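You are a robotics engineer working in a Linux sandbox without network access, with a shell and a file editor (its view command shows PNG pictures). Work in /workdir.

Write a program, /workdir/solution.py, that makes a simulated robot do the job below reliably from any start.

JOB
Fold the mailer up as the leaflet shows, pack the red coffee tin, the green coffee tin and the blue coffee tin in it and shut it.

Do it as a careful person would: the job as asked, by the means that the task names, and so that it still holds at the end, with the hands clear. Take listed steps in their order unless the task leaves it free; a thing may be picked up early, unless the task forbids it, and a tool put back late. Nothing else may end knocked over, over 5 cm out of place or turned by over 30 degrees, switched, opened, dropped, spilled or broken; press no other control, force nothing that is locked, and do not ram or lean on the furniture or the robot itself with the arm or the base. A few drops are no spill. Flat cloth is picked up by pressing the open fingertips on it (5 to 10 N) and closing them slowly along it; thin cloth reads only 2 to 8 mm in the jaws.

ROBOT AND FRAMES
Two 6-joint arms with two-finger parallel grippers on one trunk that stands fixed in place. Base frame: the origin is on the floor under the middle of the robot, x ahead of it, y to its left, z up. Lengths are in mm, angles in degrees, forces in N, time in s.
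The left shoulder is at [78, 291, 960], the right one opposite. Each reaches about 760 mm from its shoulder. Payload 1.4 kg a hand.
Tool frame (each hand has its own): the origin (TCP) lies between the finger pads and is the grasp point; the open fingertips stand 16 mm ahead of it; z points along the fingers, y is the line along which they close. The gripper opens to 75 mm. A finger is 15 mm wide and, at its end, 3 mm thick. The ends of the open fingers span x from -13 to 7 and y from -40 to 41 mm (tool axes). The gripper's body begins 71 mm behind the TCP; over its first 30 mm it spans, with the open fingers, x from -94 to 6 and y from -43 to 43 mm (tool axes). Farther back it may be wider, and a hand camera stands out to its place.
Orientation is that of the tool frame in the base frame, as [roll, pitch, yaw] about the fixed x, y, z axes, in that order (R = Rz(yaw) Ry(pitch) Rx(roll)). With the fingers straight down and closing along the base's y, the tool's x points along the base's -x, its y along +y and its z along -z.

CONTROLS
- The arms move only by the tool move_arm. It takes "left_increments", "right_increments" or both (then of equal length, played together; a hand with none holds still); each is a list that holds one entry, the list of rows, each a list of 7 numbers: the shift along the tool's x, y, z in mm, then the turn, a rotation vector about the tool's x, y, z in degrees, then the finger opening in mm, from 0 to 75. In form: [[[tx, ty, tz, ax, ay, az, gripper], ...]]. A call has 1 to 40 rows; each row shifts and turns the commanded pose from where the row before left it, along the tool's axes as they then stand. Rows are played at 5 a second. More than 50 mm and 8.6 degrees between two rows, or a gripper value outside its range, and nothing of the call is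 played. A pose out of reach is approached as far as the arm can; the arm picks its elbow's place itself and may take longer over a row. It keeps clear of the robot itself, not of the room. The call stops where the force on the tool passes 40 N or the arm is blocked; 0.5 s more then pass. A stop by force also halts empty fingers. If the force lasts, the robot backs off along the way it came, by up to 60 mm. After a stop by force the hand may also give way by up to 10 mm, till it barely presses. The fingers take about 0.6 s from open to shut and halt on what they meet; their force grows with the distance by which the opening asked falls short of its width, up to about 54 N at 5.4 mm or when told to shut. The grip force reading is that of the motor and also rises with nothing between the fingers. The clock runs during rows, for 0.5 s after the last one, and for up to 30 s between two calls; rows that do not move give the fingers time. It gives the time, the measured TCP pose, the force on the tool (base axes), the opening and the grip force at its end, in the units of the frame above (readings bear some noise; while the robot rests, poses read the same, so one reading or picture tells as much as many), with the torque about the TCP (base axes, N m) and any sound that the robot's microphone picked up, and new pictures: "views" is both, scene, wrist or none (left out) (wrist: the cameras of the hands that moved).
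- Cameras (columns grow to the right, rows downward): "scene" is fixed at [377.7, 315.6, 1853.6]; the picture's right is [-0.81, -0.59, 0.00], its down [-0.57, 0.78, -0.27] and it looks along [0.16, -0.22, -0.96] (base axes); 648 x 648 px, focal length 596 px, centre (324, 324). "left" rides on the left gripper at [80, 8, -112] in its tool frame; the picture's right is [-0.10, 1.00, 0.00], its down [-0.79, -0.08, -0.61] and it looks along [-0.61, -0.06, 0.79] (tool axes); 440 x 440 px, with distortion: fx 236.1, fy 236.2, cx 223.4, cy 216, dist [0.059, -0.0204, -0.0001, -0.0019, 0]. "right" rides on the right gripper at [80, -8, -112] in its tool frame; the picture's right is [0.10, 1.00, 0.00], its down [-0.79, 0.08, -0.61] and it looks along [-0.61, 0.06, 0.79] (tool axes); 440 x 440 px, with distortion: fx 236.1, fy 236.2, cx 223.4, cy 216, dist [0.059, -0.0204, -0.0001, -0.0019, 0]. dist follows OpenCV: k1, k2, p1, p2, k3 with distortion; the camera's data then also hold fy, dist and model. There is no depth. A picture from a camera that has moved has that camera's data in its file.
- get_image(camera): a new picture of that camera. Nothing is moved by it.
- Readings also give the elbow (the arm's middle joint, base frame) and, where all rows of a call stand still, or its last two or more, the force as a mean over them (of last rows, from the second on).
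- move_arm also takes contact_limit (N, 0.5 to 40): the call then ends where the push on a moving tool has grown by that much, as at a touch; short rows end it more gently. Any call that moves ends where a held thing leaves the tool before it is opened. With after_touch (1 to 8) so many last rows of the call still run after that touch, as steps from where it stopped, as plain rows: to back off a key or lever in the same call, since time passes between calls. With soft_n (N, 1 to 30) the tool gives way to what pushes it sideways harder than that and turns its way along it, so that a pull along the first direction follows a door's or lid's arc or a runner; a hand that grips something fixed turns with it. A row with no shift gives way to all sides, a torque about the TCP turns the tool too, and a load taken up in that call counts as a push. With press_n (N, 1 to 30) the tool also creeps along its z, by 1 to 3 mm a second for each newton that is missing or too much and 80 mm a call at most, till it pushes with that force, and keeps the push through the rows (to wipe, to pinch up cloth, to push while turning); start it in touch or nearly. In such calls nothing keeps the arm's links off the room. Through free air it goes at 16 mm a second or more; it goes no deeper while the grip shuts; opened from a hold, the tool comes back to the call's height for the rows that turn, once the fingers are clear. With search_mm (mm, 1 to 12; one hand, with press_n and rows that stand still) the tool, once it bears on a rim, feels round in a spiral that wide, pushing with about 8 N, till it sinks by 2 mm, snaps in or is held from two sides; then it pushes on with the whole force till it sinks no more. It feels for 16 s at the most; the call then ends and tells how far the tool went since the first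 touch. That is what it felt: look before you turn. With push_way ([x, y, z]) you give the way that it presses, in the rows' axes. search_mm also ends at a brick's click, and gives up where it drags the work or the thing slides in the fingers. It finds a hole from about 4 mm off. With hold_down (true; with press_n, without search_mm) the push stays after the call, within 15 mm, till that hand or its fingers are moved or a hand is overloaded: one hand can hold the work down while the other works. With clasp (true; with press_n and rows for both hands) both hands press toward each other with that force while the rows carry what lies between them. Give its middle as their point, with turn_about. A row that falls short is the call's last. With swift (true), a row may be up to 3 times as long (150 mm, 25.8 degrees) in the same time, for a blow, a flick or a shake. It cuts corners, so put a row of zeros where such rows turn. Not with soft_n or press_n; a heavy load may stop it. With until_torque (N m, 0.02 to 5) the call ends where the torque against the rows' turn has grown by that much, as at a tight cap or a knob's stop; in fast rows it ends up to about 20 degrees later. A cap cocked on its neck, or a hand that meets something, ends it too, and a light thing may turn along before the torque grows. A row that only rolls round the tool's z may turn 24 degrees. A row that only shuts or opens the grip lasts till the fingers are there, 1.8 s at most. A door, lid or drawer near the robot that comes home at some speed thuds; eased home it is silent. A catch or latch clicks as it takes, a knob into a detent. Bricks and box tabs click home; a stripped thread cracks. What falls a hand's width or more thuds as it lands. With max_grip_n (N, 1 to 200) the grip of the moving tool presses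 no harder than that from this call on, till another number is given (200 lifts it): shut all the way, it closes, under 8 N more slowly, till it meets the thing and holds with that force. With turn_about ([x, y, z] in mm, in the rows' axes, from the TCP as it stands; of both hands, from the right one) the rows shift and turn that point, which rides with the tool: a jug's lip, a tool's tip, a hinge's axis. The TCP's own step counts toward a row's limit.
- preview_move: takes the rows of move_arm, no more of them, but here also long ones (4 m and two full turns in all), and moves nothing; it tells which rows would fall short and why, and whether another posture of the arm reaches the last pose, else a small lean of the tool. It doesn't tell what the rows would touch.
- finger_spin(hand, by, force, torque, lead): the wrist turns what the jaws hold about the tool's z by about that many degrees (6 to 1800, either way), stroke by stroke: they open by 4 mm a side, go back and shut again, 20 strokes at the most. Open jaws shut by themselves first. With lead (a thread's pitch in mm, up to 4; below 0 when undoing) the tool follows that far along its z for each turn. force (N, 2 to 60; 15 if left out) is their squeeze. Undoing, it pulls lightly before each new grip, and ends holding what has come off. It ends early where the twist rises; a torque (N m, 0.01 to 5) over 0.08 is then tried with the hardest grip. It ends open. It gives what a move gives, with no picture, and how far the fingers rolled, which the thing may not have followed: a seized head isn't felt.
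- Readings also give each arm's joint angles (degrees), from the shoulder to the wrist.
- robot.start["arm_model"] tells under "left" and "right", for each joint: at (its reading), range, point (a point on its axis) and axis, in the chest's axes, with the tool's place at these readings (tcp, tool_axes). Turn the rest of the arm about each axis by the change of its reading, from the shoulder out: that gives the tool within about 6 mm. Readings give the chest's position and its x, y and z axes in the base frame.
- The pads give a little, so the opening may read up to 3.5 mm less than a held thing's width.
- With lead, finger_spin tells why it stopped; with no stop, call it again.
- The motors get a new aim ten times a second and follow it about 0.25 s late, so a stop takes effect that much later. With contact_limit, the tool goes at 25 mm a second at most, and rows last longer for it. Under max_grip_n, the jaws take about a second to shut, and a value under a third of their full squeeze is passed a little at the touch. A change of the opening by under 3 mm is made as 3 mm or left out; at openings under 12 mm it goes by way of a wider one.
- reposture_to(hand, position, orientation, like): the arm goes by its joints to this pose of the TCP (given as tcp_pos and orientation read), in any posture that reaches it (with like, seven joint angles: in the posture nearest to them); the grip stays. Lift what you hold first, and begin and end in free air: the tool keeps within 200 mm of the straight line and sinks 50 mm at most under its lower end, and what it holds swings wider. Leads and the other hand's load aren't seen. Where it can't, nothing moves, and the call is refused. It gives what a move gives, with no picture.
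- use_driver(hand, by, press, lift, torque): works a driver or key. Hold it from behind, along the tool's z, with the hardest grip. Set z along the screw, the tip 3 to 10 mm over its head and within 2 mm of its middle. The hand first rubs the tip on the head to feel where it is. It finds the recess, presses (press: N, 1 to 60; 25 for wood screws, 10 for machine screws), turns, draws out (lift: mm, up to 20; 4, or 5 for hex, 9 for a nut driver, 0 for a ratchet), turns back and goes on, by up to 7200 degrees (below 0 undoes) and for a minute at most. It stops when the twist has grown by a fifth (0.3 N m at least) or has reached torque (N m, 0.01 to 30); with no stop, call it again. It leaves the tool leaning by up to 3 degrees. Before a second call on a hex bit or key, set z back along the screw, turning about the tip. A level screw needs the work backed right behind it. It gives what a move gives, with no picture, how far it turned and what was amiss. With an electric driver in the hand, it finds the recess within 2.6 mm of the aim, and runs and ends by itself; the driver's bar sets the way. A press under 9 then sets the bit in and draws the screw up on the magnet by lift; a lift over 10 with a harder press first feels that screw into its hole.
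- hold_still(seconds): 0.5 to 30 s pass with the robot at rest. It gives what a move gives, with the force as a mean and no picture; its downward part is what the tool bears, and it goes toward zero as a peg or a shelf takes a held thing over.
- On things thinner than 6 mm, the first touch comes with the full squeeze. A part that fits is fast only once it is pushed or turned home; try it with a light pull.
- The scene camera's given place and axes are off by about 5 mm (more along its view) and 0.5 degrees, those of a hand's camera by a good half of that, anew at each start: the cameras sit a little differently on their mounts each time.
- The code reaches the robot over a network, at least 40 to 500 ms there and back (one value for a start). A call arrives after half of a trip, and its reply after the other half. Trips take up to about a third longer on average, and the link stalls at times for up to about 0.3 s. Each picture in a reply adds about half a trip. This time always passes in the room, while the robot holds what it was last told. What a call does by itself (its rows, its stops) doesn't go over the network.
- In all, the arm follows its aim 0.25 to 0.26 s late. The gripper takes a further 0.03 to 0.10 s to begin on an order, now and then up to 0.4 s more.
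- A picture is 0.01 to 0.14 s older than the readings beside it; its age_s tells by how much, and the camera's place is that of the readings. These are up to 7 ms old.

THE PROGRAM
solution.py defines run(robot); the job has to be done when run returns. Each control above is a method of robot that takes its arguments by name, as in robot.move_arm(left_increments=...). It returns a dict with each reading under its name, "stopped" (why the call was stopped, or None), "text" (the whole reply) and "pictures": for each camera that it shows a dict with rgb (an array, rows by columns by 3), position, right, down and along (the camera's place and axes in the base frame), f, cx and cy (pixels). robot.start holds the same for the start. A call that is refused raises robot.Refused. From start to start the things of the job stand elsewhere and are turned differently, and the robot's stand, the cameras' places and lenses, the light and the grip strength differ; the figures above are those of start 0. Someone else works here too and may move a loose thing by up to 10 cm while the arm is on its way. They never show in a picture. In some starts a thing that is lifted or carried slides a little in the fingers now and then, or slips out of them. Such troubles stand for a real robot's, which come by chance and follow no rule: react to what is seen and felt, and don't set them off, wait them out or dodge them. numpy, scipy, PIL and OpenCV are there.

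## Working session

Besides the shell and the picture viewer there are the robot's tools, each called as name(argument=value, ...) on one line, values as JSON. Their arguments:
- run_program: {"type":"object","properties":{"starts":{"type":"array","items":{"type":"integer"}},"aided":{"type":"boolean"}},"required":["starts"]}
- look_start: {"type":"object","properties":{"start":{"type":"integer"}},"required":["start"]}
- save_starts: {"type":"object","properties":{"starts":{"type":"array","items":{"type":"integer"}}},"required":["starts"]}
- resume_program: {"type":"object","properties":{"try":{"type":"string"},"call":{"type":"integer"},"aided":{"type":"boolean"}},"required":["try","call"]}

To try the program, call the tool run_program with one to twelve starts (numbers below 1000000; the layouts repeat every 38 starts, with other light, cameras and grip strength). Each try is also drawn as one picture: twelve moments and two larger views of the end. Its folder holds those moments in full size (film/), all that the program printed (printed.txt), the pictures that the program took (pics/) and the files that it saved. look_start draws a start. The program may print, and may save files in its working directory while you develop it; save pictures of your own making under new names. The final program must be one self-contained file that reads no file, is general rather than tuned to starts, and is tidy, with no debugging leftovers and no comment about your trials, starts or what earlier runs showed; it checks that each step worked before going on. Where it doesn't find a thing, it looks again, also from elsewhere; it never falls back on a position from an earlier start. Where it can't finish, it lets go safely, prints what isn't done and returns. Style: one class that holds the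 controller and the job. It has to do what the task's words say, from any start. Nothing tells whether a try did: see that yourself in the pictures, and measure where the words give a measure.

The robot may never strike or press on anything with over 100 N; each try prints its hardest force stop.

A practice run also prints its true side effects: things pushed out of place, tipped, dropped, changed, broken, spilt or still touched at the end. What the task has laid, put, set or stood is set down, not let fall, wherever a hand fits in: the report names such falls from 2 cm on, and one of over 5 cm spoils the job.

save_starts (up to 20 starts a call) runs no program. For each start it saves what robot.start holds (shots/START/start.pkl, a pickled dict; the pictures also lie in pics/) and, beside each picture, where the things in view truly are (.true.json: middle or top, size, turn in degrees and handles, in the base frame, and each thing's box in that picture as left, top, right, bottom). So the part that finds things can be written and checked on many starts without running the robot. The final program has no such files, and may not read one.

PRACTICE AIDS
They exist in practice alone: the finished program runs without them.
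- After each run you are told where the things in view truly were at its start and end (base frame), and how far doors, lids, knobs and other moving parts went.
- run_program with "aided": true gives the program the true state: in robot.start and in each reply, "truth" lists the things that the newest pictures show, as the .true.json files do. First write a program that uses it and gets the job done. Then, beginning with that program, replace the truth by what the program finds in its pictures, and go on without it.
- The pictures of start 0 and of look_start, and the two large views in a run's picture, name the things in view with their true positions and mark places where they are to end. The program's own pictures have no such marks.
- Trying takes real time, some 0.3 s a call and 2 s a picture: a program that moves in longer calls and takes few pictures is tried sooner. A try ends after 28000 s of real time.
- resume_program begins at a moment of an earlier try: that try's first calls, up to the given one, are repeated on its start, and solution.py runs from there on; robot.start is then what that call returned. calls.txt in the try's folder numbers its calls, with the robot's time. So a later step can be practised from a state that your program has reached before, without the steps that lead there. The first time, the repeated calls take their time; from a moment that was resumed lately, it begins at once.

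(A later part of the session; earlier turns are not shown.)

```bash
cd /workdir; cat w/base2.py; cat w/steps1.py; cat w/job_a.py
```

```text
import numpy as np, cv2, pickle, json
from scipy.spatial.transform import Rotation as Rot
np.set_printoptions(formatter={'float':lambda x:f'{x:.0f}' if abs(x)>=20 else f'{x:.1f}'},precision=1,suppress=True,linewidth=200)
inv=np.linalg.inv
HANDS=('left','right')
def T_of(p,R=np.eye(3)):
    T=np.eye(4);T[:3,:3]=R;T[:3,3]=p;return T
def unit(v):
    v=np.array(v,float);return v/np.linalg.norm(v)
def axes(z,x):
    z=unit(z);x=np.array(x,float);x=unit(x-z*(x@z));return np.column_stack([x,np.cross(z,x),z])
def rot(ax,deg): return Rot.from_rotvec(unit(ax)*np.radians(deg)).as_matrix()
def delta(x): return T_of(x[:3],Rot.from_rotvec(np.radians(x[3:])).as_matrix())
def vec(D): return np.r_[D[:3,3],np.degrees(Rot.from_matrix(D[:3,:3]).as_rotvec())]
def about(p,ax,deg): return T_of(p)@T_of([0,0,0],rot(ax,deg))@T_of(-np.array(p,float))
def tip(p,R,at=(2.5,0,14)): return T_of(np.array(p,float)-R@np.array(at,float),R)
def sn(a): return np.sin(np.radians(a))
def cs(a): return np.cos(np.radians(a))
def ik(hand,T):
    R=T[:3,:3];p=T[:3,3]
    W=p-166.5*R[:,2]-44*R[:,0]
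    d=W-[60,300 if hand=='left' else -300,960.]; az=np.arctan2(d[1],d[0]); er=np.array([np.cos(az),np.sin(az),0]); et=np.array([-er[1],er[0],0])
    z=R[:,2]; q5=np.arcsin(np.clip(z@et,-1,1)); pit=np.arctan2(z@er,z[2])%(2*np.pi)
    d4=er*np.sin(pit)+np.array([0,0,1])*np.cos(pit)
    J4=d-73.9*d4; r=J4@er-20; h=J4[2]; L=np.hypot(r,h)
    c=(L*L-264**2-252.2**2)/(2*264*252.2)
    e=np.arccos(np.clip(c,-1,1)); q2=np.arctan2(r,h)-np.arctan2(252.2*np.sin(e),264+252.2*np.cos(e)); q3=e+np.radians(13.77)
    q4=pit-q2-q3
    x0=np.cross(et,d4); y0=np.cross(z,x0)
    q6=np.arctan2(R[:,0]@y0,R[:,0]@x0)
    return np.degrees([az,q2,q3,q4,q5,q6]),L
HULL=np.array([[85,0,-122,1],[-44,0,-166,1],[-10,30,-90,1],[-10,-30,-90,1],[-75,30,-90,1],[-75,-30,-90,1],[0,0,10,1.]]).T; HR=np.array([25,40,22,22,22,22,12])
def margin(hand,T):
    q,L=ik(hand,T); p=T@HULL
    return min((np.hypot(np.maximum(p[0]-150,0),np.maximum(p[2]-850,0))-HR).min(),516-L,(88-abs(q[3]))*3,(88-abs(q[4]))*3,(118-abs(q[5]))*3,(118-q[1])*3,(175-q[2])*3)
def fk(hand,q):
    a,q2,q3,q4,q5,q6=np.radians(q); er=np.array([np.cos(a),np.sin(a),0]); et=np.array([-er[1],er[0],0]); ez=np.array([0,0,1.])
    dd=lambda t: er*np.sin(t)+ez*np.cos(t)
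    d4=dd(q2+q3+q4)
    W=np.array([60,300 if hand=='left' else -300,960.])+20*er+264*dd(q2)+252.2*dd(q2+q3-np.radians(13.77))+73.9*d4
    z=d4*np.cos(q5)+et*np.sin(q5); x0=np.cross(et,d4); x=x0*np.cos(q6)+np.cross(z,x0)*np.sin(q6)
    return T_of(W+166.5*z+44*x,np.column_stack([x,np.cross(z,x),z]))
CAL={14:{'left':[-1.11,-0.16,0.71,-0.6,1.64,-1.27],'right':[-0.79,0.63,0,2.04,-0.8,1.75]}}
FLEX=.13

STIFF=np.array([300,380,220,13,13.5,10.])
def give(h,q,force,at):
    """joint lead (deg) that makes the tool push with force (base axes) at the tool point at"""
    p=np.r_[at,1]; P=fk(h,q)@p
    J=np.array([(fk(h,q+d)@p-P)[:3] for d in np.eye(6)*.01])/1000/np.radians(.01)
    return np.degrees(J@force/STIFF)*(1+FLEX)
class Stop(Exception): pass
class W:
    def __init__(s,T=None,grip=None,F=None,at=(2.5,0,14),ang=None): s.ang=ang;s.T=T;s.grip=grip;s.F=F;s.at=at
class B:
    def __init__(s,robot,M,dq):
        s.r=robot; s.last=robot.start; s.dq={h:np.array(dq[h]) for h in HANDS}
        s.cmd={h:s.read(h) for h in HANDS}; s.M=M
        s.des={h:M@s.now(h) for h in HANDS}; s.lead={h:np.zeros(6) for h in HANDS}
        s.grip={h:float(np.clip(s.last[h+'_grip_width'],0,75)) for h in HANDS}
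        s.ang={}; s.clicks=0; s.log=[]; s.f=open('log.txt','w'); s.n=0; s.th={}; s.states={}
        if RESUME:
            st=pickle.loads(RESUME); s.__dict__.update(st)
    def keep(s): s.states[s.n]=pickle.dumps({k:getattr(s,k) for k in('cmd','des','lead','grip','M','n','th','dq','ang')})
    def p(s,*a): print(*a,file=s.f,flush=True)
    def read(s,h): return T_of(s.last[h+'_tcp_pos'],Rot.from_euler('xyz',s.last[h+'_orientation'],degrees=True).as_matrix())
    def now(s,h): q=ik(h,s.read(h))[0]; return inv(s.M)@fk(h,q+s.dq[h]-FLEX*(ik(h,s.cmd[h])[0]-q))
    def aim(s,h): return inv(s.M)@s.des[h]
    def force(s,h): return s.M[:3,:3].T@s.last.get(h+'_mean force',s.last[h+'_contact_force'])
    def torque(s,h): return s.M[:3,:3].T@s.last[h+'_torque']
    def width(s,h): return s.last[h+'_grip_width']
    def go(s,tag='',step=30,ang=7,hold=0,joint=False,at=(2.5,0,14),quiet=False,**kw):
        tg={h:kw.pop(h) for h in HANDS if h in kw}
        tg={h:(v if isinstance(v,list) else [v]) for h,v in tg.items()}
        K=max(len(v) for v in tg.values()); rows={h:[] for h in tg}
        for k in range(K):
            seg={}; n=1; a0=dict(s.ang); g0=dict(s.grip)
            for h,v in tg.items():
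                w=v[min(k,len(v)-1)]
                w=W(*w) if isinstance(w,tuple) else w if isinstance(w,W) else W(w)
                if w.grip is not None: s.grip[h]=w.grip
                if w.ang: s.ang.update(w.ang)
                A=s.des[h]; Z=A if w.T is None else s.M@w.T
                lead=give(h,ik(h,Z)[0],s.M[:3,:3]@w.F,w.at) if w.F is not None else s.lead[h] if w.T is None else np.zeros(6)
                seg[h]=(A,Z,lead); d=vec(inv(s.cmd[h])@fk(h,ik(h,Z)[0]+lead-s.dq[h]))
                n=max(n,np.linalg.norm(d[:3])/step,np.linalg.norm(d[3:])/ang)
            n=int(np.ceil(n*(1.25 if joint else 1)-1e-6))
            for h,(A,Z,lead) in seg.items():
                d=vec(inv(A)@Z); qa,qb=ik(h,A)[0],ik(h,Z)[0]; mm=99
                for i in range(1,n+1):
                    q=qa+(qb-qa)*i/n if joint else ik(h,A@delta(d*i/n))[0]
                    T=fk(h,q-s.dq[h]+s.lead[h]+(lead-s.lead[h])*i/n); mm=min(mm,margin(h,T),99 if joint else 516-ik(h,A@delta(d*i/n))[1])
                    if type(s.r).__name__=='Mock': s.r.check(tag,h,k,inv(s.M)@fk(h,q),s.grip[h],{x:a0.get(x,0)+(v-a0.get(x,0))*i/n for x,v in s.ang.items()},s.M)
                    rows[h].append([*map(float,vec(inv(s.cmd[h])@T)),float(s.grip[h])]); s.cmd[h]=T
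                s.des[h]=Z; s.lead[h]=lead
                if mm<2: s.p('  !! margin',tag,h,k,round(mm,1),ik(h,T)[0]); print('margin',tag,h,k,round(mm,1),ik(h,T)[0])
        for h in tg: rows[h]+=[[0,0,0,0,0,0,float(s.grip[h])]]*hold
        N=len(rows[h]); views=kw.pop('views',None); bad=False
        for i in range(0,N,40):
            a={h+'_increments':[rows[h][i:i+40]] for h in tg}
            if views and i+40>=N: a['views']=views
            s.last=s.r.move_arm(**a,**kw); s.n+=1
            for l in s.last.get('text','').split('\n'):
                if 'reach' in l or 'sound' in l or 'heard' in l or 'click' in l: s.p('  !!',tag,l[:250]); bad|='reach' in l; s.clicks+=l.count('click')
            if s.last['stopped'] or bad: break
        s.log.append((tag,dict(s.cmd),s.last))
        for h in tg:
            T=s.now(h); A=s.aim(h)
            if not quiet or s.last['stopped']: s.p(s.n,tag,h[0],(T@np.r_[at,1])[:3],'e',((T-A)@np.r_[at,1])[:3],'r',vec(T@inv(A))[3:],'F',s.force(h),'w',s.last[h+'_grip_width'],(s.last['stopped'] or '')[:110],s.last.get('sound',''))
        if views or not quiet: s.truth()
        if s.last['stopped']:
            for h in tg: s.cmd[h]=s.read(h); s.des[h]=s.M@s.now(h); s.lead[h]=np.zeros(6)
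        s.keep()
        if bad or (s.last['stopped'] and 'contact_limit' not in kw and 'left the tool' not in s.last['stopped']): raise Stop
        return s.last
    def look(s,cam='scene'):
        r=s.r.get_image(camera=cam); s.n+=1; s.log.append(('img',dict(s.cmd),r)); s.truth(r); s.keep(); return r
    def truth(s,r=None):
        o=[]
        for t in (r or s.last).get('truth') or []:
            if t['name']=='mailer':
                s.th['M']=t; d=vec(inv(s.M)@GAUGE@MT(*t['centre'][:2],t['yaw'])); o.append(f"@{d[0]:.0f},{d[1]:.0f},{d[5]:.0f}"+(f",tilt{t['tilt']}" if t['tilt'] else ''))
            elif 'now' in t:
                k=''.join(w[0] for w in t['name'].split()[1:]).upper().replace('LW','WG') if 'wing' in t['name'] else ''.join(w[0] for w in t['name'].split()[1:]).upper()
                if abs(t['now']-s.th.get('_'+k,0))>.7: o.append(k+f"={t['now']:.0f}"); s.th['_'+k]=t['now']
                s.th[k]=t['now']
        s.p("   truth"," ".join(sorted(o)))
    def sync(s,M=None):
        if 'M' in s.th and type(s.r).__name__!='Mock': t=s.th['M']; s.M=GAUGE@MT(*t['centre'][:2],t['yaw'])
        elif M is not None: s.M=M
        s.keep()
    def done(s): pickle.dump(s.log,open('log.pkl','wb')); pickle.dump(s.states,open('states.pkl','wb')); s.p('# calls',s.n)
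def MT(x,y,yaw): return delta([x,y,740,0,0,yaw])
GAUGE=MT(353,66,-102)@delta([3.58,-2.64,0,0,0,-.7])@inv(MT(353,66,-102))
def run(robot):
    b=B(robot,GAUGE@MT(353,66,-102),CAL[14])
    try: job(b)
    except Stop: pass
    b.done()
TIP=(2.5,0,14)
SIDE={'right':1,'left':-1}; OTHER={'left':'right','right':'left'}
def SL(h,lean,yaw=0,fwd=0):
    s=SIDE[h]; return rot([1,0,0],fwd)@rot([0,0,-s],yaw)@axes([-s*sn(lean),0,-cs(lean)],[0,-1,0])
def FL(h,lean,fwd=0,yaw=0):
    s=SIDE[h]; return rot([0,0,-s],yaw)@rot([1,0,0],fwd)@axes([-s*sn(lean),0,-cs(lean)],[s,0,0])
def P(p,R): return tip(p,R,TIP)
def park(h): return P([SIDE[h]*250,-30,170],SL(h,25 if h=='right' else 5))
def away(h): return P([SIDE[h]*(400 if h=='right' else 300),-60,170],SL(h,0))
def hold(b,h,u,v,R,F=13,z=110):
    b.go('hold',**{h:[(P([u,v,z],R),0)]},joint=True,quiet=True)
    b.go('hold',**{h:[P([u,v,14],R)]},quiet=True)
    b.go('hold',**{h:[P([u,v,3],R),W(P([u,v,3],R),F=[0,0,-F],at=TIP)]},step=4,hold=1)
def unhold(b,h,way=(0,0,90)):
    T=b.aim(h); b.go('unhold',**{h:[T,T_of([0,0,8])@T]},step=6,quiet=True)
    b.go('unhold',**{h:[T_of(way)@T]},quiet=True)
def drag(b,x,y,yaw,F=12,v0=0):
    D=inv(b.M)@MT(x,y,yaw); d=vec(D); R={h:SL(h,20 if h=='right' else 0,0,15 if v0 else 0) for h in HANDS}
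    p={h:np.array([SIDE[h]*140,v0,0.]) for h in HANDS}
    def Q(h,t,z=3,F=0,fr=0):
        q=(delta(d*t)@np.r_[p[h],1])[:3]; way=unit((D@np.r_[p[h],1])[:3]-p[h])
        return W(P(q+[0,0,z],rot([0,0,1],d[5]*t)@R[h]),0,way*fr*F+[0,0,-F],TIP)
    both=lambda *ks: {h:[Q(h,*k) for k in ks] for h in HANDS}
    b.go('over',**both((0,100)),joint=True,quiet=True)
    b.go('down',**both((0,14)),quiet=True)
    b.go('press',**both((0,3),(0,3,F)),step=4,hold=1)
    b.go('drag',**both((.1,3,F,.2),(.5,3,F,.25),(1,3,F,.25)),step=10,hold=1)
    b.go('up',**both((1,3,F),(1,3),(1,14)),step=6,quiet=True)
    b.go('up',**both((1,100)),quiet=True)
    b.go('park',left=park('left'),right=park('right'),joint=True,quiet=True,views='scene')
    b.sync(MT(x,y,yaw))
def pinch(b,edge,out,top=36,N=11,Pn=24,gap=7,tilt=4.3):
    out=np.array([*out,0.]); ax=np.cross(out,[0,0,1]); down=np.array([0,0,-1.]); e=np.array([*edge,0.]); best=[]
    for h in HANDS:
        for xdir in(ax,-ax):
            for fwd in range(-30,31,5):
                R0=rot(ax,-tilt)@axes(-xdir*sn(fwd)+down*cs(fwd),xdir); cx=6 if fwd>5 else -1 if fwd<-5 else 2.5; sy=-np.sign(R0[:,1]@out)
                T0=tip(e+out*gap,R0,(cx,-sy*37.5,14)); T1=about(e-out*65,ax,top+4)@T0
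                m=min(margin(h,b.M@T) for T in(T0,T_of([0,0,70])@T0,T1,T_of([0,0,30])@T1))
                best.append((min(m,12)-abs(fwd)*.2+m*.001,h,fwd,cx,sy,T0,m))
    _,h,fwd,cx,sy,T0,m=max(best,key=lambda c:c[0]); b.p('# pinch',edge,h,fwd,round(m))
    IN=(cx,sy*37.5,14); OUT=(cx,-sy*37.5,14); up=lambda z,T=T0: T_of([0,0,z])@T
    o=OTHER[h]
    if np.linalg.norm((b.aim(o)-away(o))[:3,3])>20: b.go('away',**{o:away(o)},joint=True,quiet=True)
    b.go('pre',**{h:(up(70),75)},joint=True,quiet=True)
    b.go('down',**{h:up(10)},hold=1,at=OUT)
    b.go('land',**{h:[T0,W(T0,F=down*10,at=OUT)]},step=3,hold=1,at=OUT)
    for k in range(4):
        b.go('load',**{h:W(about((b.now(h)@np.r_[OUT,1])[:3],ax,.6)@b.now(h),F=down*Pn*.9,at=IN)},step=5,hold=1,at=IN)
        lever=b.torque(h)@ax*1000/max(b.force(h)[2],1); b.p('# lever',round(lever))
        if lever<-10: break
    T=b.aim(h); b.go('close',**{h:W(grip=0)},hold=6,max_grip_n=N,at=IN)
    w=b.width(h); IN=(cx,sy*w/2,14); T=b.now(h); p=(T@np.r_[IN,1])[:3]; p[2]=(b.aim(h)@np.r_[IN,1])[2]; T=tip(p,T[:3,:3],IN)
    Q=lambda a,F,grip=None: W(about(p,ax,a)@T,grip,down*F,IN)
    b.go('rot',**{h:[Q(0,Pn),Q(12,Pn)]},ang=2.5,at=IN)
    b.go('rot',**{h:Q(top,Pn+2)},ang=2.5,at=IN)
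    T=b.aim(h); b.go('open',**{h:[W(T,75),W(T_of([0,0,6])@T)]},step=12,hold=1,max_grip_n=200,quiet=True)
    b.go('off',**{h:[T_of([0,0,35])@T,up(70)]},views='scene',quiet=True)
    b.sync()
def backwall(b):
    h='left'; o='right'; s=-1
    at=lambda a,u,r=134: np.array([s*u,66.5+r*cs(a),1.5+r*sn(a)])
    LOW=(2.5,39,14)
    wedge=lambda a,u,F=None: W(tip(at(a,u),rot([1,0,0],max(a-10,0)*.5)@SL(h,66,22),LOW),75,F,LOW)
    b.go('pre',**{h:wedge(15,180)},joint=True,quiet=True)
    hold(b,o,75,-25,SL(o,50,30),F=22)
    b.go('low',**{h:[wedge(4,170),wedge(.6,162)]},step=8,hold=1,at=LOW)
    b.go('under',**{h:[wedge(.6,140),wedge(1,115),wedge(5,105),wedge(8,95)]},step=8,at=LOW)
    b.go('lift',**{h:[wedge(a,95) for a in np.linspace(8,78,7)[1:]]},step=12,at=LOW)
    b.go('out',**{h:[wedge(55,95),wedge(32,100),wedge(28,175)]},step=15,views='scene',at=LOW)
    def arc(a,u=100,r=134):
        R=SL(h,np.interp(a,[0,30,90,130],[52,52,40,30]),np.interp(a,[0,15,45,80],[25,25,15,0]),np.interp(a,[0,90,150],[0,0,10]))
        return W(P(at(a,u,r),R),0)
    b.go('pre',**{h:[(b.aim(h),0),arc(10,175),arc(4,165)]},hold=1,quiet=True)
    b.go('under',**{h:[arc(4,105)]},step=12)
    rr=lambda a: np.interp(a,[40,90,120,143],[134,150,145,120])
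    sweep=lambda a1,a2: [arc(a,105 if a<40 else 88,rr(a)) for a in np.linspace(a1,a2,int(abs(a2-a1)/12)+2)[1:]]
    b.go('sweep',**{h:sweep(4,108)},step=14,hold=1,views='scene')
    b.go('return',**{h:sweep(108,40)},step=20,hold=1,views='scene')
    unhold(b,o,(70,0,50)); b.sync()
    hold(b,o,143,-35,SL(o,45,10),F=24,z=50)
    for a1,a2 in((40,120),(120,143)):
        b.go('sweep',**{h:sweep(a1,a2)},step=14,hold=1,views='scene')
    b.go('slide',**{h:[arc(146,88,90),arc(143,88,62),arc(140,88,52)]},step=12,hold=1,views='scene')
    for a,F in((150,10),(160,18),(163,26)):
        b.go('press',**{h:W(arc(a-5,88,52).T,0,np.array([0,-sn(a),cs(a)])*F,TIP)},step=6,hold=2,views='scene')
    b.go('return',**{h:[arc(a,88,52) for a in np.linspace(150,60,9)]+[arc(40,88,70),arc(40,200,75)]},step=15,hold=1,views='scene')
    unhold(b,o,(60,0,110))
    b.sync()
def frontwall(b):
    h='right'; o='left'
    def arc(a,r,F=None):
        return W(P([75,-66.5-r*cs(a),1.5+r*sn(a)],FL(h,25,np.interp(a,[0,60,120],[22,22,10]))),0,F,TIP)
    b.go('pre',**{h:(T_of([0,0,100])@arc(2,75).T,0)},joint=True,quiet=True)
    b.go('pre',**{o:(P([-190,0,130],FL(o,40)),0)},joint=True,quiet=True)
    hold(b,o,-10,12,FL(o,40,10),F=22,z=90)
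    b.go('down',**{h:[arc(8,74),arc(2,72)]},step=20,hold=1)
    push=lambda a,n,t: np.array([0,n*cs(a)+t*sn(a),-n*sn(a)+t*cs(a)])
    b.go('touch',**{h:[arc(2,61),arc(2,60,push(13,5,0))]},step=5,hold=1)
    b.go('lift',**{h:[arc(12,59,push(22,5,3)),arc(25,57,push(35,4,4.5))]},step=5,views='scene')
    b.go('lift',**{h:[arc(40,54,push(48,2,4.5)),arc(55,51,push(62,1,4.5)),arc(70,50,push(75,0,4.5)),arc(85,50,push(90,0,4.5))]},step=8,views='scene')
    b.go('over',**{h:[arc(a,50,push(a,0,5)) for a in(100,115,130)]},step=8,hold=1,views='scene')
    for a,F in((145,10),(155,18),(163,25)): b.go('over',**{h:arc(a-3,50,push(a,0,F))},step=6,hold=2,views='scene')
    b.go('back',**{h:[arc(a,50) for a in(150,130,110,90,70,60)]+[T_of([0,-10,70])@arc(60,50).T]},step=15,views='scene')
    unhold(b,o,(-40,0,110))
    b.sync()
def job(b):
    b.go('park',left=(park('left'),0),right=(park('right'),0),joint=True,quiet=True)
    drag(b,370,130,-90)
    pinch(b,(238,0),(1,0))
    pinch(b,(-55,-128.7),(0,-1))
    pinch(b,(-238,0),(-1,0))
    pinch(b,(-150,195),(-1,0),top=34)
    backwall(b)
```

```bash
cd /workdir; cat w/steps2.py w/steps3.py w/steps4.py
```

```text
def home(h): return P([SIDE[h]*215,-65,150],FL(h,20))
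def go_home(b,*hs,**kw): b.go('home',**{h:(home(h),0) for h in hs or HANDS},joint=True,quiet=True,**kw)
def hold_in(b,h,u,v=-5,F=15):
    R=FL(h,30,5); go_home(b,h)
    b.go('hold',**{h:[P([u,-40,130],R),P([u,v,70],R),P([u,v,14],R)]},quiet=True)
    b.go('hold',**{h:[P([u,v,3],R),W(P([u,v,3],R),F=[0,0,-F],at=TIP)]},step=4,hold=1)
def hold_out(b,h):
    T=b.aim(h); b.go('unhold',**{h:[T,T_of([0,0,8])@T]},step=6,quiet=True)
    b.go('unhold',**{h:[T_of([0,0,67])@T,T_of([0,-35,127])@T,home(h)]},quiet=True)
def ear(b,h,f,th=88,top=160):
    s=SIDE[h]; er=np.array([0,f*cs(th),sn(th)]); n=np.array([0,-f*sn(th),cs(th)]); U=np.array([s,0,0.]); R=SL(h,58,25) if f>0 else FL(h,40,5)
    RR=lambda a: SL(h,np.interp(a,[40,160],[58,50]),np.interp(a,[40,160],[25,52])) if f>0 else FL(h,40,np.interp(a,[60,160],[5,-12]))
    E=h[0].upper()+('BE' if f>0 else 'FE')
    def arc(a,r=42,e=None): return W(P(np.array([105*s,66.5*f,1.5])+22*er+r*(U*cs(a)+n*sn(a))+4*(U*sn(a)-n*cs(a)),RR(a)),0,ang={E:e} if e else None)
    if f>0: pre=[P([s*215,0,90],R),P([s*205,105,45],R),P([s*185,120,24],R),P([s*140,120,24],R)]
    else: pre=[P([s*140,-127,100],R),P([s*140,-127,24],R)]
    b.go('pre',**{h:pre[0]},joint=True,quiet=True)
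    b.go('in',**{h:pre[1:]},quiet=True)
    b.go('ear',**{h:[arc(a,e=a) for a in np.linspace(-32,top,12)]},step=14,hold=1,views='scene')
    b.go('back',**{h:[arc(a,e=max(a,88)) for a in np.linspace(top,65,5)[1:]]+[T_of([s*50,-f*10,70])@arc(65).T]},step=20,views='scene',quiet=True)
def flap(b,h,v=-22):
    s=SIDE[h]; X=lambda u,z: np.array([s*u,v,z]); RR=lambda lean,pitch: SL(h,lean)@rot([0,1,0],-pitch); N=h[0].upper()
    sy=np.sign(SL(h,50)[2,1]); UP=lambda w:(2.5,sy*(w/2+1.4),13)
    def rise(a,r,lean=58,pitch=0): return W(P(X(108.3+r*cs(a),1.5+r*sn(a)),RR(lean,pitch)),0,ang={N+'OW':max(a-8,0)})
    def roll(phi,r=42):
        I=np.array([108.3-6.8*sn(phi/2),64.6+6.8*cs(phi/2)]); u=I+r*np.array([-sn(phi),cs(phi)])+3*np.array([cs(phi),sn(phi)])
        if phi<60: w=64*phi/60; lean=50
        else:
            d=np.array([111.5,np.interp(phi,[90,120,150,180],[42,38,28,22.6])])-u; w=np.hypot(*d)-2.8; lean=np.degrees(np.arctan2(-d[1],d[0]))
        return W(tip(X(*u),RR(lean,np.interp(phi,[0,60],[10,22])),UP(w)),w,ang={N+'OW':90,N+'WT':phi/2,N+'IW':phi/2,N+'FE':90,N+'BE':90})
    def lift(a,r,lean,n=0,t=0):
        w=rise(a,r,lean); w.F=np.array([-s*(n*cs(a+8)+t*sn(a+8)),0,-n*sn(a+8)+t*cs(a+8)]); return w
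    b.go('pre',**{h:(T_of([0,0,70])@rise(0,142,28).T,0)},joint=True,quiet=True)
    b.go('low',**{h:[rise(4,142,28),rise(1,140,28)]},step=15,hold=1)
    b.go('touch',**{h:[lift(1,130,28),lift(1,129,28,3)]},step=5,hold=1,views='scene')
    b.go('under',**{h:[lift(8,127,30,3,1),lift(16,124,36,3,1.5),lift(28,119,44,2,1.5)]},step=7,views='scene')
    b.go('raise',**{h:[rise(42,112,52),rise(55,110,54),rise(70,110,53,5),rise(80,112,50,10),roll(0)]},step=14,hold=1,views='scene')
    b.go('roll',**{h:[roll(p) for p in(15,30,45,60,75,90,105,120)]},step=6,views='scene')
    b.go('roll',**{h:[roll(p) for p in(135,150,160)]},step=6,hold=1,views='scene')
    T=T_of([0,0,8])@roll(180).T; Y=[0,s,0]; o=X(111,30)
    b.go('squeeze',**{h:W(T,0)},step=6,hold=5,views='scene',max_grip_n=28)
    c0=b.clicks
    for k in range(4):
        A=about(o,Y,11)@T
        b.go('rock',**{h:[A,A,A,T]},ang=2.5,hold=2,max_grip_n=28,views='scene')
        if b.width(h)<10.5: break
    b.go('light',**{h:W(T,0)},hold=2,max_grip_n=14,quiet=True)
    for F in(20,26):
        b.go('down',**{h:W(T,0,[0,0,-F],TIP)},step=4,hold=3,views='scene')
        if b.clicks>c0: break
    b.go('ease',**{h:W(T_of([0,0,-4])@T,0)},step=4,quiet=True)
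def flap_off(b,h):
    T=b.aim(h); b.go('off',**{h:[W(T,34),T,T_of([0,0,50])@T,T_of([SIDE[h]*30,-45,100])@T]},step=20,views='scene',max_grip_n=200)
def nudge(b,h,f):
    s=SIDE[h]; k='BW' if f>0 else 'FW'; R=SL(h,58,0) if f>0 else FL(h,25,15)
    Q=lambda a,u: W(P([s*u,f*(66.5+44*cs(a)+7),1.5+44*sn(a)],R),0,ang={k:max(a,86)})
    if f>0:
        b.go('pre',**{h:P([s*205,0,110],R)},joint=True,quiet=True)
        b.go('nudge',**{h:[P([s*205,100,50],R),Q(65,92),Q(85,92),Q(105,92),Q(85,92),Q(65,92),P([s*205,100,50],R),P([s*205,0,110],R)]},step=15,views='scene')
    else:
        b.go('pre',**{h:T_of([0,0,60])@Q(60,50).T},joint=True,quiet=True)
        b.go('nudge',**{h:[Q(60,50),Q(85,50),Q(105,50),Q(85,50),Q(60,50),T_of([0,0,60])@Q(60,50).T]},step=15,views='scene')
def side(b,h):
    o=OTHER[h]; go_home(b); hold_in(b,o,-40*SIDE[h])
    ear(b,h,1); go_home(b,h); ear(b,h,-1); go_home(b,h)
    hold_out(b,o); b.sync()
def slide(b,x,y,yaw,h):
    """the hand h has hold of a side wall"""
    N=MT(x,y,yaw); T=b.aim(h); D=vec(inv(b.M)@N)
    b.go('slide',**{h:[W(T_of([0,0,2])@delta(D*t)@T) for t in(0,.5,1)]},step=15,hold=1,max_grip_n=25); b.M=N
def flatten(b,h):
    s=SIDE[h]; R=SL(h,50,0,10); Q=lambda u,v,e=None: W(P([s*u,v,135],R),0,ang={h[0].upper()+'WG':e} if e else None)
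    b.go('pre',**{h:Q(140,5)},joint=True,quiet=True)
    b.go('flatten',**{h:[Q(140,35),Q(140,60,1),Q(138,85,-25)]},step=12,hold=1,views='scene')
    b.go('back',**{h:[Q(140,40,1),Q(160,5)]},step=20,views='scene')
import numpy as np, cv2
from scipy.spatial.transform import Rotation as Rot
def _about(p,ax,deg):
    T=np.eye(4); T[:3,:3]=Rot.from_rotvec(np.array(ax,float)*np.radians(deg)).as_matrix(); T[:3,3]=p-T[:3,:3]@p; return T
def rect(a,b,c,d): return [(a,c),(b,c),(b,d),(a,d)]
PAN={'F':(None,None,None,rect(-108.3,108.3,-66.5,66.5)),
 'FW':('F',(0,-66.5),(0,-1),rect(-105,105,-128.7,-66.5)),
 'BW':('F',(0,66.5),(0,1),rect(-105,105,66.5,129.5)),
 'L':('BW',(0,129.5),(0,1),rect(-97.2,97.2,129.5,256.5)),
 'TF':('L',(0,256.5),(0,1),[(92,256.5),(92,295),(86,308),(73,313.5),(-73,313.5),(-86,308),(-92,295),(-92,256.5)])}
for s,n in((1,'R'),(-1,'L')):
    for f,w in((-1,'F'),(1,'B')):
        PAN[n+w+'E']=(w+'W',(s*105,0),(s,0),[(s*u,f*v) for u,v in[(105,69),(166,69),(166,112),(143,124.5),(105,127)]])
    PAN[n+'OW']=('F',(s*108.3,0),(s,0),rect(s*108.3,s*171.4,-66,66))
    PAN[n+'WT']=(n+'OW',(s*171.4,0),(s,0),rect(s*171.4,s*178.2,-62.5,62.5))
    PAN[n+'IW']=(n+'WT',(s*178.2,0),(s,0),[(s*178.2,-62.5),(s*238,-60),(s*238,60),(s*178.2,62.5)])
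    PAN[n+'WG']=('L',(s*97.2,0),(s,0),[(s*u,v) for u,v in[(97.2,130.5),(112,137),(130,153),(143,172),(150,188),(150,232),(97.2,251)]])
def frames(ang):
    T={'F':np.eye(4)}
    for k,(par,p,out,_) in PAN.items():
        if par: T[k]=T[par]@_about(np.array([*p,1.5]),np.cross([*out,0],[0,0,1]),ang.get(k,0))
    return T
DM={}
for k,v in PAN.items():
    m=np.ones((800,800),np.uint8); cv2.fillPoly(m,[np.round(np.array(v[3])+400).astype(np.int32)],0); DM[k]=cv2.distanceTransform(m,cv2.DIST_L2,5)
def grip_pts(hand,w):
    P=[]
    for z in np.arange(14,-72,-5.):
        x0=np.interp(-z,[-16,0,24,39,48,50],[-3,-20,-40,-60,-85,-94]); t=np.interp(14-z,[0,20,40,65,85],[2.75,6,11,21,24])
        for x in np.linspace(x0,7,max(2,int((7-x0)/8))):
            tt=t if x>-45 else min(t,10)
            for sy in(1,-1): P+=[(x,sy*w/2,z),(x,sy*min(w/2+tt,max(43,w/2+3)),z)]
    P+=[(x,y,z) for x in np.linspace(-94,6,9) for y in np.linspace(-43,43,7) for z in(-71,-86,-101)]
    cy=8 if hand=='left' else -8
    P+=[(85+a,cy+b,-122+c) for a in(-17,0,17) for b in(-15,0,15) for c in(-17,0,17)]+[(x,0,-118) for x in range(0,70,10)]
    P+=[(-44+33*np.cos(a),33*np.sin(a),z) for a in np.arange(12)*np.pi/6 for z in(-115,-140,-165,-195)]
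    return np.array(P)
def housing(hand,T,M):
    B=M@T; Wc=B[:3,3]-166.5*B[:3,2]-44*B[:3,0]; d=Wc-[60,300 if hand=='left' else -300,960.]; er=np.r_[d[:2],0]/np.hypot(*d[:2]); et=np.array([-er[1],er[0],0])
    ax=np.cross(B[:3,2],et); ax/=np.linalg.norm(ax); c=np.cross(ax,et)
    Q=np.array([Wc+ax*l+31*(et*np.cos(a)+c*np.sin(a)) for l in(40,60,82) for a in np.arange(12)*np.pi/6])
    return (Q-M[:3,3])@M[:3,:3]
def clear(hand,T,w,ang,M,skip=12):
    P=grip_pts(hand,w); P=P[P[:,2]<14-skip]; Q=np.r_[P@T[:3,:3].T+T[:3,3],housing(hand,T,M)]; r={'table':Q[:,2].min()}
    for k,F in frames(ang).items():
        q=(Q-F[:3,3])@F[:3,:3]; i=np.clip(np.round(q[:,:2]+400).astype(int),0,799)
        r[k]=np.hypot(DM[k][i[:,1],i[:,0]],q[:,2]-1.5).min()-1.5
    return r
def tin(b,p,spot,h='right'):
    """p: base position of the tin's middle"""
    s=SIDE[h]; Mi=inv(b.M); c=(Mi@np.r_[p,1])[:3]; best=[]
    for lean in range(0,55,5):
        def ok(q,yaws,box): return max((min(min(min(margin(h,b.M@T_of(np.r_[q[:2],z],FL(h,lean,0,y))),min(v for k,v in clear(h,T_of(np.r_[q[:2],z],FL(h,lean,0,y)),68,b.ang,b.M).items() if k not in('F','table')) if box else 99) for z in(q[2],100)),12)-abs(y-yaws[len(yaws)//2])*.02,y) for y in yaws)
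        a=ok(c+[0,0,5],range(20,130,5),0); d=ok(np.r_[spot,28],range(-30,35,5),1)
        best.append((min(a[0],d[0])-lean*.05,lean,a[1],d[1]))
    m,lean,y1,y2=max(best); b.p('# tin',c,round(m),lean,y1,y2); print('tin',c,round(m),lean,y1,y2)
    A=lambda z: T_of(np.r_[c[:2],c[2]+z],FL(h,lean,0,y1)); Z=lambda z: T_of(np.r_[spot,21.5+z],FL(h,lean,0,y2))
    via=T_of([210,-25,115],FL(h,lean,0,0))
    b.go('pre',**{h:[(via,75),(A(80),75)]},joint=True,quiet=True)
    b.go('down',**{h:[A(30),A(7)]},step=15,hold=2,at=(0,0,0),views='both')
    b.go('grip',**{h:W(grip=0)},hold=6,max_grip_n=30,at=(0,0,0))
    b.go('lift',**{h:[A(40),A(85)]},step=15,hold=4,at=(0,0,0))
    b.go('carry',**{h:[via,T_of([0,-25-spot[1],0])@Z(95)]},joint=True,quiet=True)
    b.go('lower',**{h:[Z(80),Z(20),Z(11)]},step=15,hold=1,at=(0,0,0),views='scene')
    b.go('set',**{h:[Z(6)]},step=3,hold=2,at=(0,0,0))
    b.go('open',**{h:[W(grip=68)]},hold=3,max_grip_n=200,quiet=True)
    b.go('up',**{h:[Z(70),T_of([0,-25-spot[1],0])@Z(95)]},views='scene',quiet=True)
    b.p('#',[(Mi@GAUGE@np.r_[t['centre'],1])[:3] for t in b.last['truth'] if t['name']=='coffee tin'])
def hold_tin(b,h,u,v=-12,F=22):
    R=FL(h,30,28); go_home(b,h)
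    b.go('hold',**{h:[P([u*1.5,-55,130],R),P([u,v-8,75],R),P([u,v,52],R)]},quiet=True)
    b.go('hold',**{h:[P([u,v,41],R),W(P([u,v,41],R),F=[0,0,-F],at=TIP)]},step=4,hold=1)
def unhold_tin(b,h):
    T=b.aim(h); b.go('unhold',**{h:[T,T_of([0,0,8])@T]},step=6,quiet=True)
    b.go('unhold',**{h:[T_of([0,-8,35])@T,T_of([SIDE[h]*30,-45,90])@T,home(h)]},quiet=True)
def wing(b,h,top=172,z=132,lean=58):
    s=SIDE[h]; E=h[0].upper()+'WG'; Hn=np.array([97.2*s,67.5,z]); d=lambda a: np.array([s*cs(a),-sn(a),0]); nb=lambda a: np.array([s*sn(a),cs(a),0])
    sy=np.sign(FL(h,0)[1,1])
    G=lambda a,back=0,g=None: W(P(Hn+30*d(a),FL(h,lean,0,a))@T_of([0,0,-back]),g,ang=None if back else {E:a})
    def Q(a,F=3.5):
        w=np.interp(a,[75,100],[10,30]); at=(2.5,sy*(w/2+1.4),14)
        return W(tip(Hn+np.interp(a,[75,105],[32,42])*d(a)+3*nb(a)+[0,np.interp(a,[100,160],[0,6]),-4],FL(h,lean,0,np.interp(a,[75,130],[70,80])),at),w,-F*nb(a),at,ang={E:min(max(a,88),165)})
    b.go('pre',**{h:[W(P([s*200,0,150],FL(h,45)),50),G(0,50,50)]},joint=True,quiet=True)
    b.go('in',**{h:[G(0)]},step=20,hold=1,views='scene')
    b.go('grip',**{h:W(grip=0)},hold=5,max_grip_n=20,quiet=True)
    b.go('roll',**{h:[G(a) for a in np.linspace(0,70,8)[1:]]},hold=1,views='scene')
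    for a1,a2 in((70,110),(110,150),(150,top)):
        b.go('wing',**{h:[Q(a) for a in np.linspace(a1,a2,5)[1:]]},step=10,hold=1,views='scene',max_grip_n=200)
    b.go('back',**{h:[Q(a,0) for a in np.linspace(top,100,5)[1:]]+[T_of([s*12,-8,0])@Q(100).T,T_of([s*25,-55,25])@Q(100).T]},step=20,views='scene',quiet=True)
def tuck(b,h='right',r=30,u=62,be=35):
    s=SIDE[h]; Hn=np.array([0,66.5,191.5]); R0=axes([-s*cs(be),0,-sn(be)],[s*sn(be),0,-cs(be)])
    G=lambda a,L=0,back=0,g=None: W(about([0,66.5,64.5],[1,0,0],L)@about(Hn,[1,0,0],a)@P(Hn+[s*u,0,r],R0)@T_of([0,0,-back]),g,ang=None if back else {'TF':a,'L':L})
    b.go('pre',**{h:[W(P([s*200,0,228],SL(h,50)),50),G(0,0,70,50)]},joint=True,quiet=True)
    b.go('in',**{h:[G(0)]},step=20,hold=1,views='both')
    b.go('grip',**{h:W(grip=0)},hold=5,max_grip_n=25,quiet=True)
    b.go('roll',**{h:[G(a) for a in np.linspace(0,70,11)[1:]]+[G(85,-5),G(95,-12),G(103,-18)]},hold=1,views='scene')
    b.go('back',**{h:[G(90,-10),G(70,0),G(52,3)]},hold=1,views='scene')
    b.go('open',**{h:[W(grip=36),W(grip=36),G(52,0,55)]},max_grip_n=200,views='scene')
def shut(b,h='right',TOP=119,r=45):
    u=35*SIDE[h]; Hn=np.array([66.5,64.5]); d=lambda a: np.array([-sn(a),cs(a)]); nb=lambda a: np.array([cs(a),sn(a)]); sy=np.sign(FL(h,0)[1,1])
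    def G(L,TF,lean,c,off=3,F=0):
        p=Hn+127*d(L)+r*d(L+TF)+off*nb(L+TF); w=(3+c-(p-Hn)@nb(L))/cs(L-lean)-2.8; at=(2.5,-sy*(w/2+1.4),14)
        return W(tip([u,*p],FL(h,20,lean),at),w,np.r_[0,-F*d(L)],at,ang={'L':L,'TF':max(TF,52)})
    def Q(L,fwd,w=75,F=0,s=96):
        at=(2.5,sy*(w/2+1.4),14)
        return W(tip([u,*(Hn+s*d(L)+3*nb(L))],FL(h,20,fwd),at),w,-F*np.r_[0,nb(L)],at,ang={'L':L,'TF':100})
    A=G(1,50,14,14,22)
    b.go('pre',**{h:[(T_of([SIDE[h]*70,0,10])@A.T,A.grip),A]},joint=True,quiet=True)
    b.go('push',**{h:[G(1,50,12,14),G(4,56,11,12,F=3),G(8,72,9,10,F=5),G(12,92,7,7,F=5)]},step=6,hold=1,views='scene')
    b.go('push',**{h:[G(15,106,5,3,F=5),G(17,TOP,3,-1,F=5)]},step=6,hold=1,views='scene')
    unhold_tin(b,OTHER[h])
    b.go('lid',**{h:[G(L,TOP,L-14,-1,F=4) for L in(28,40)]},step=6,ang=4,hold=1,views='scene')
    b.go('lid',**{h:[G(L,TOP,L-14,-1,F=3) for L in(50,58)]},step=6,ang=4,hold=1,views='scene')
    b.go('enter',**{h:[G(L,TOP,L-14,-1,F=2) for L in(63,68)]},step=5,ang=4,hold=1,views='scene')
    b.go('free',**{h:[Q(70,40,44,3),Q(72,25,52,4),Q(74,5,75,4)]},step=5,ang=4,hold=1,views='scene')
    b.go('home',**{h:[Q(L,5,F=5) for L in(78,84,88)]},step=5,hold=1,views='scene')
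    b.go('press',**{h:[Q(89,5,F=14)]},step=5,hold=3,views='scene')
    b.go('off',**{h:[Q(89,5),Q(80,5),Q(50,5),T_of([SIDE[h]*120,0,60])@Q(50,5).T]},step=8,views='scene')
```

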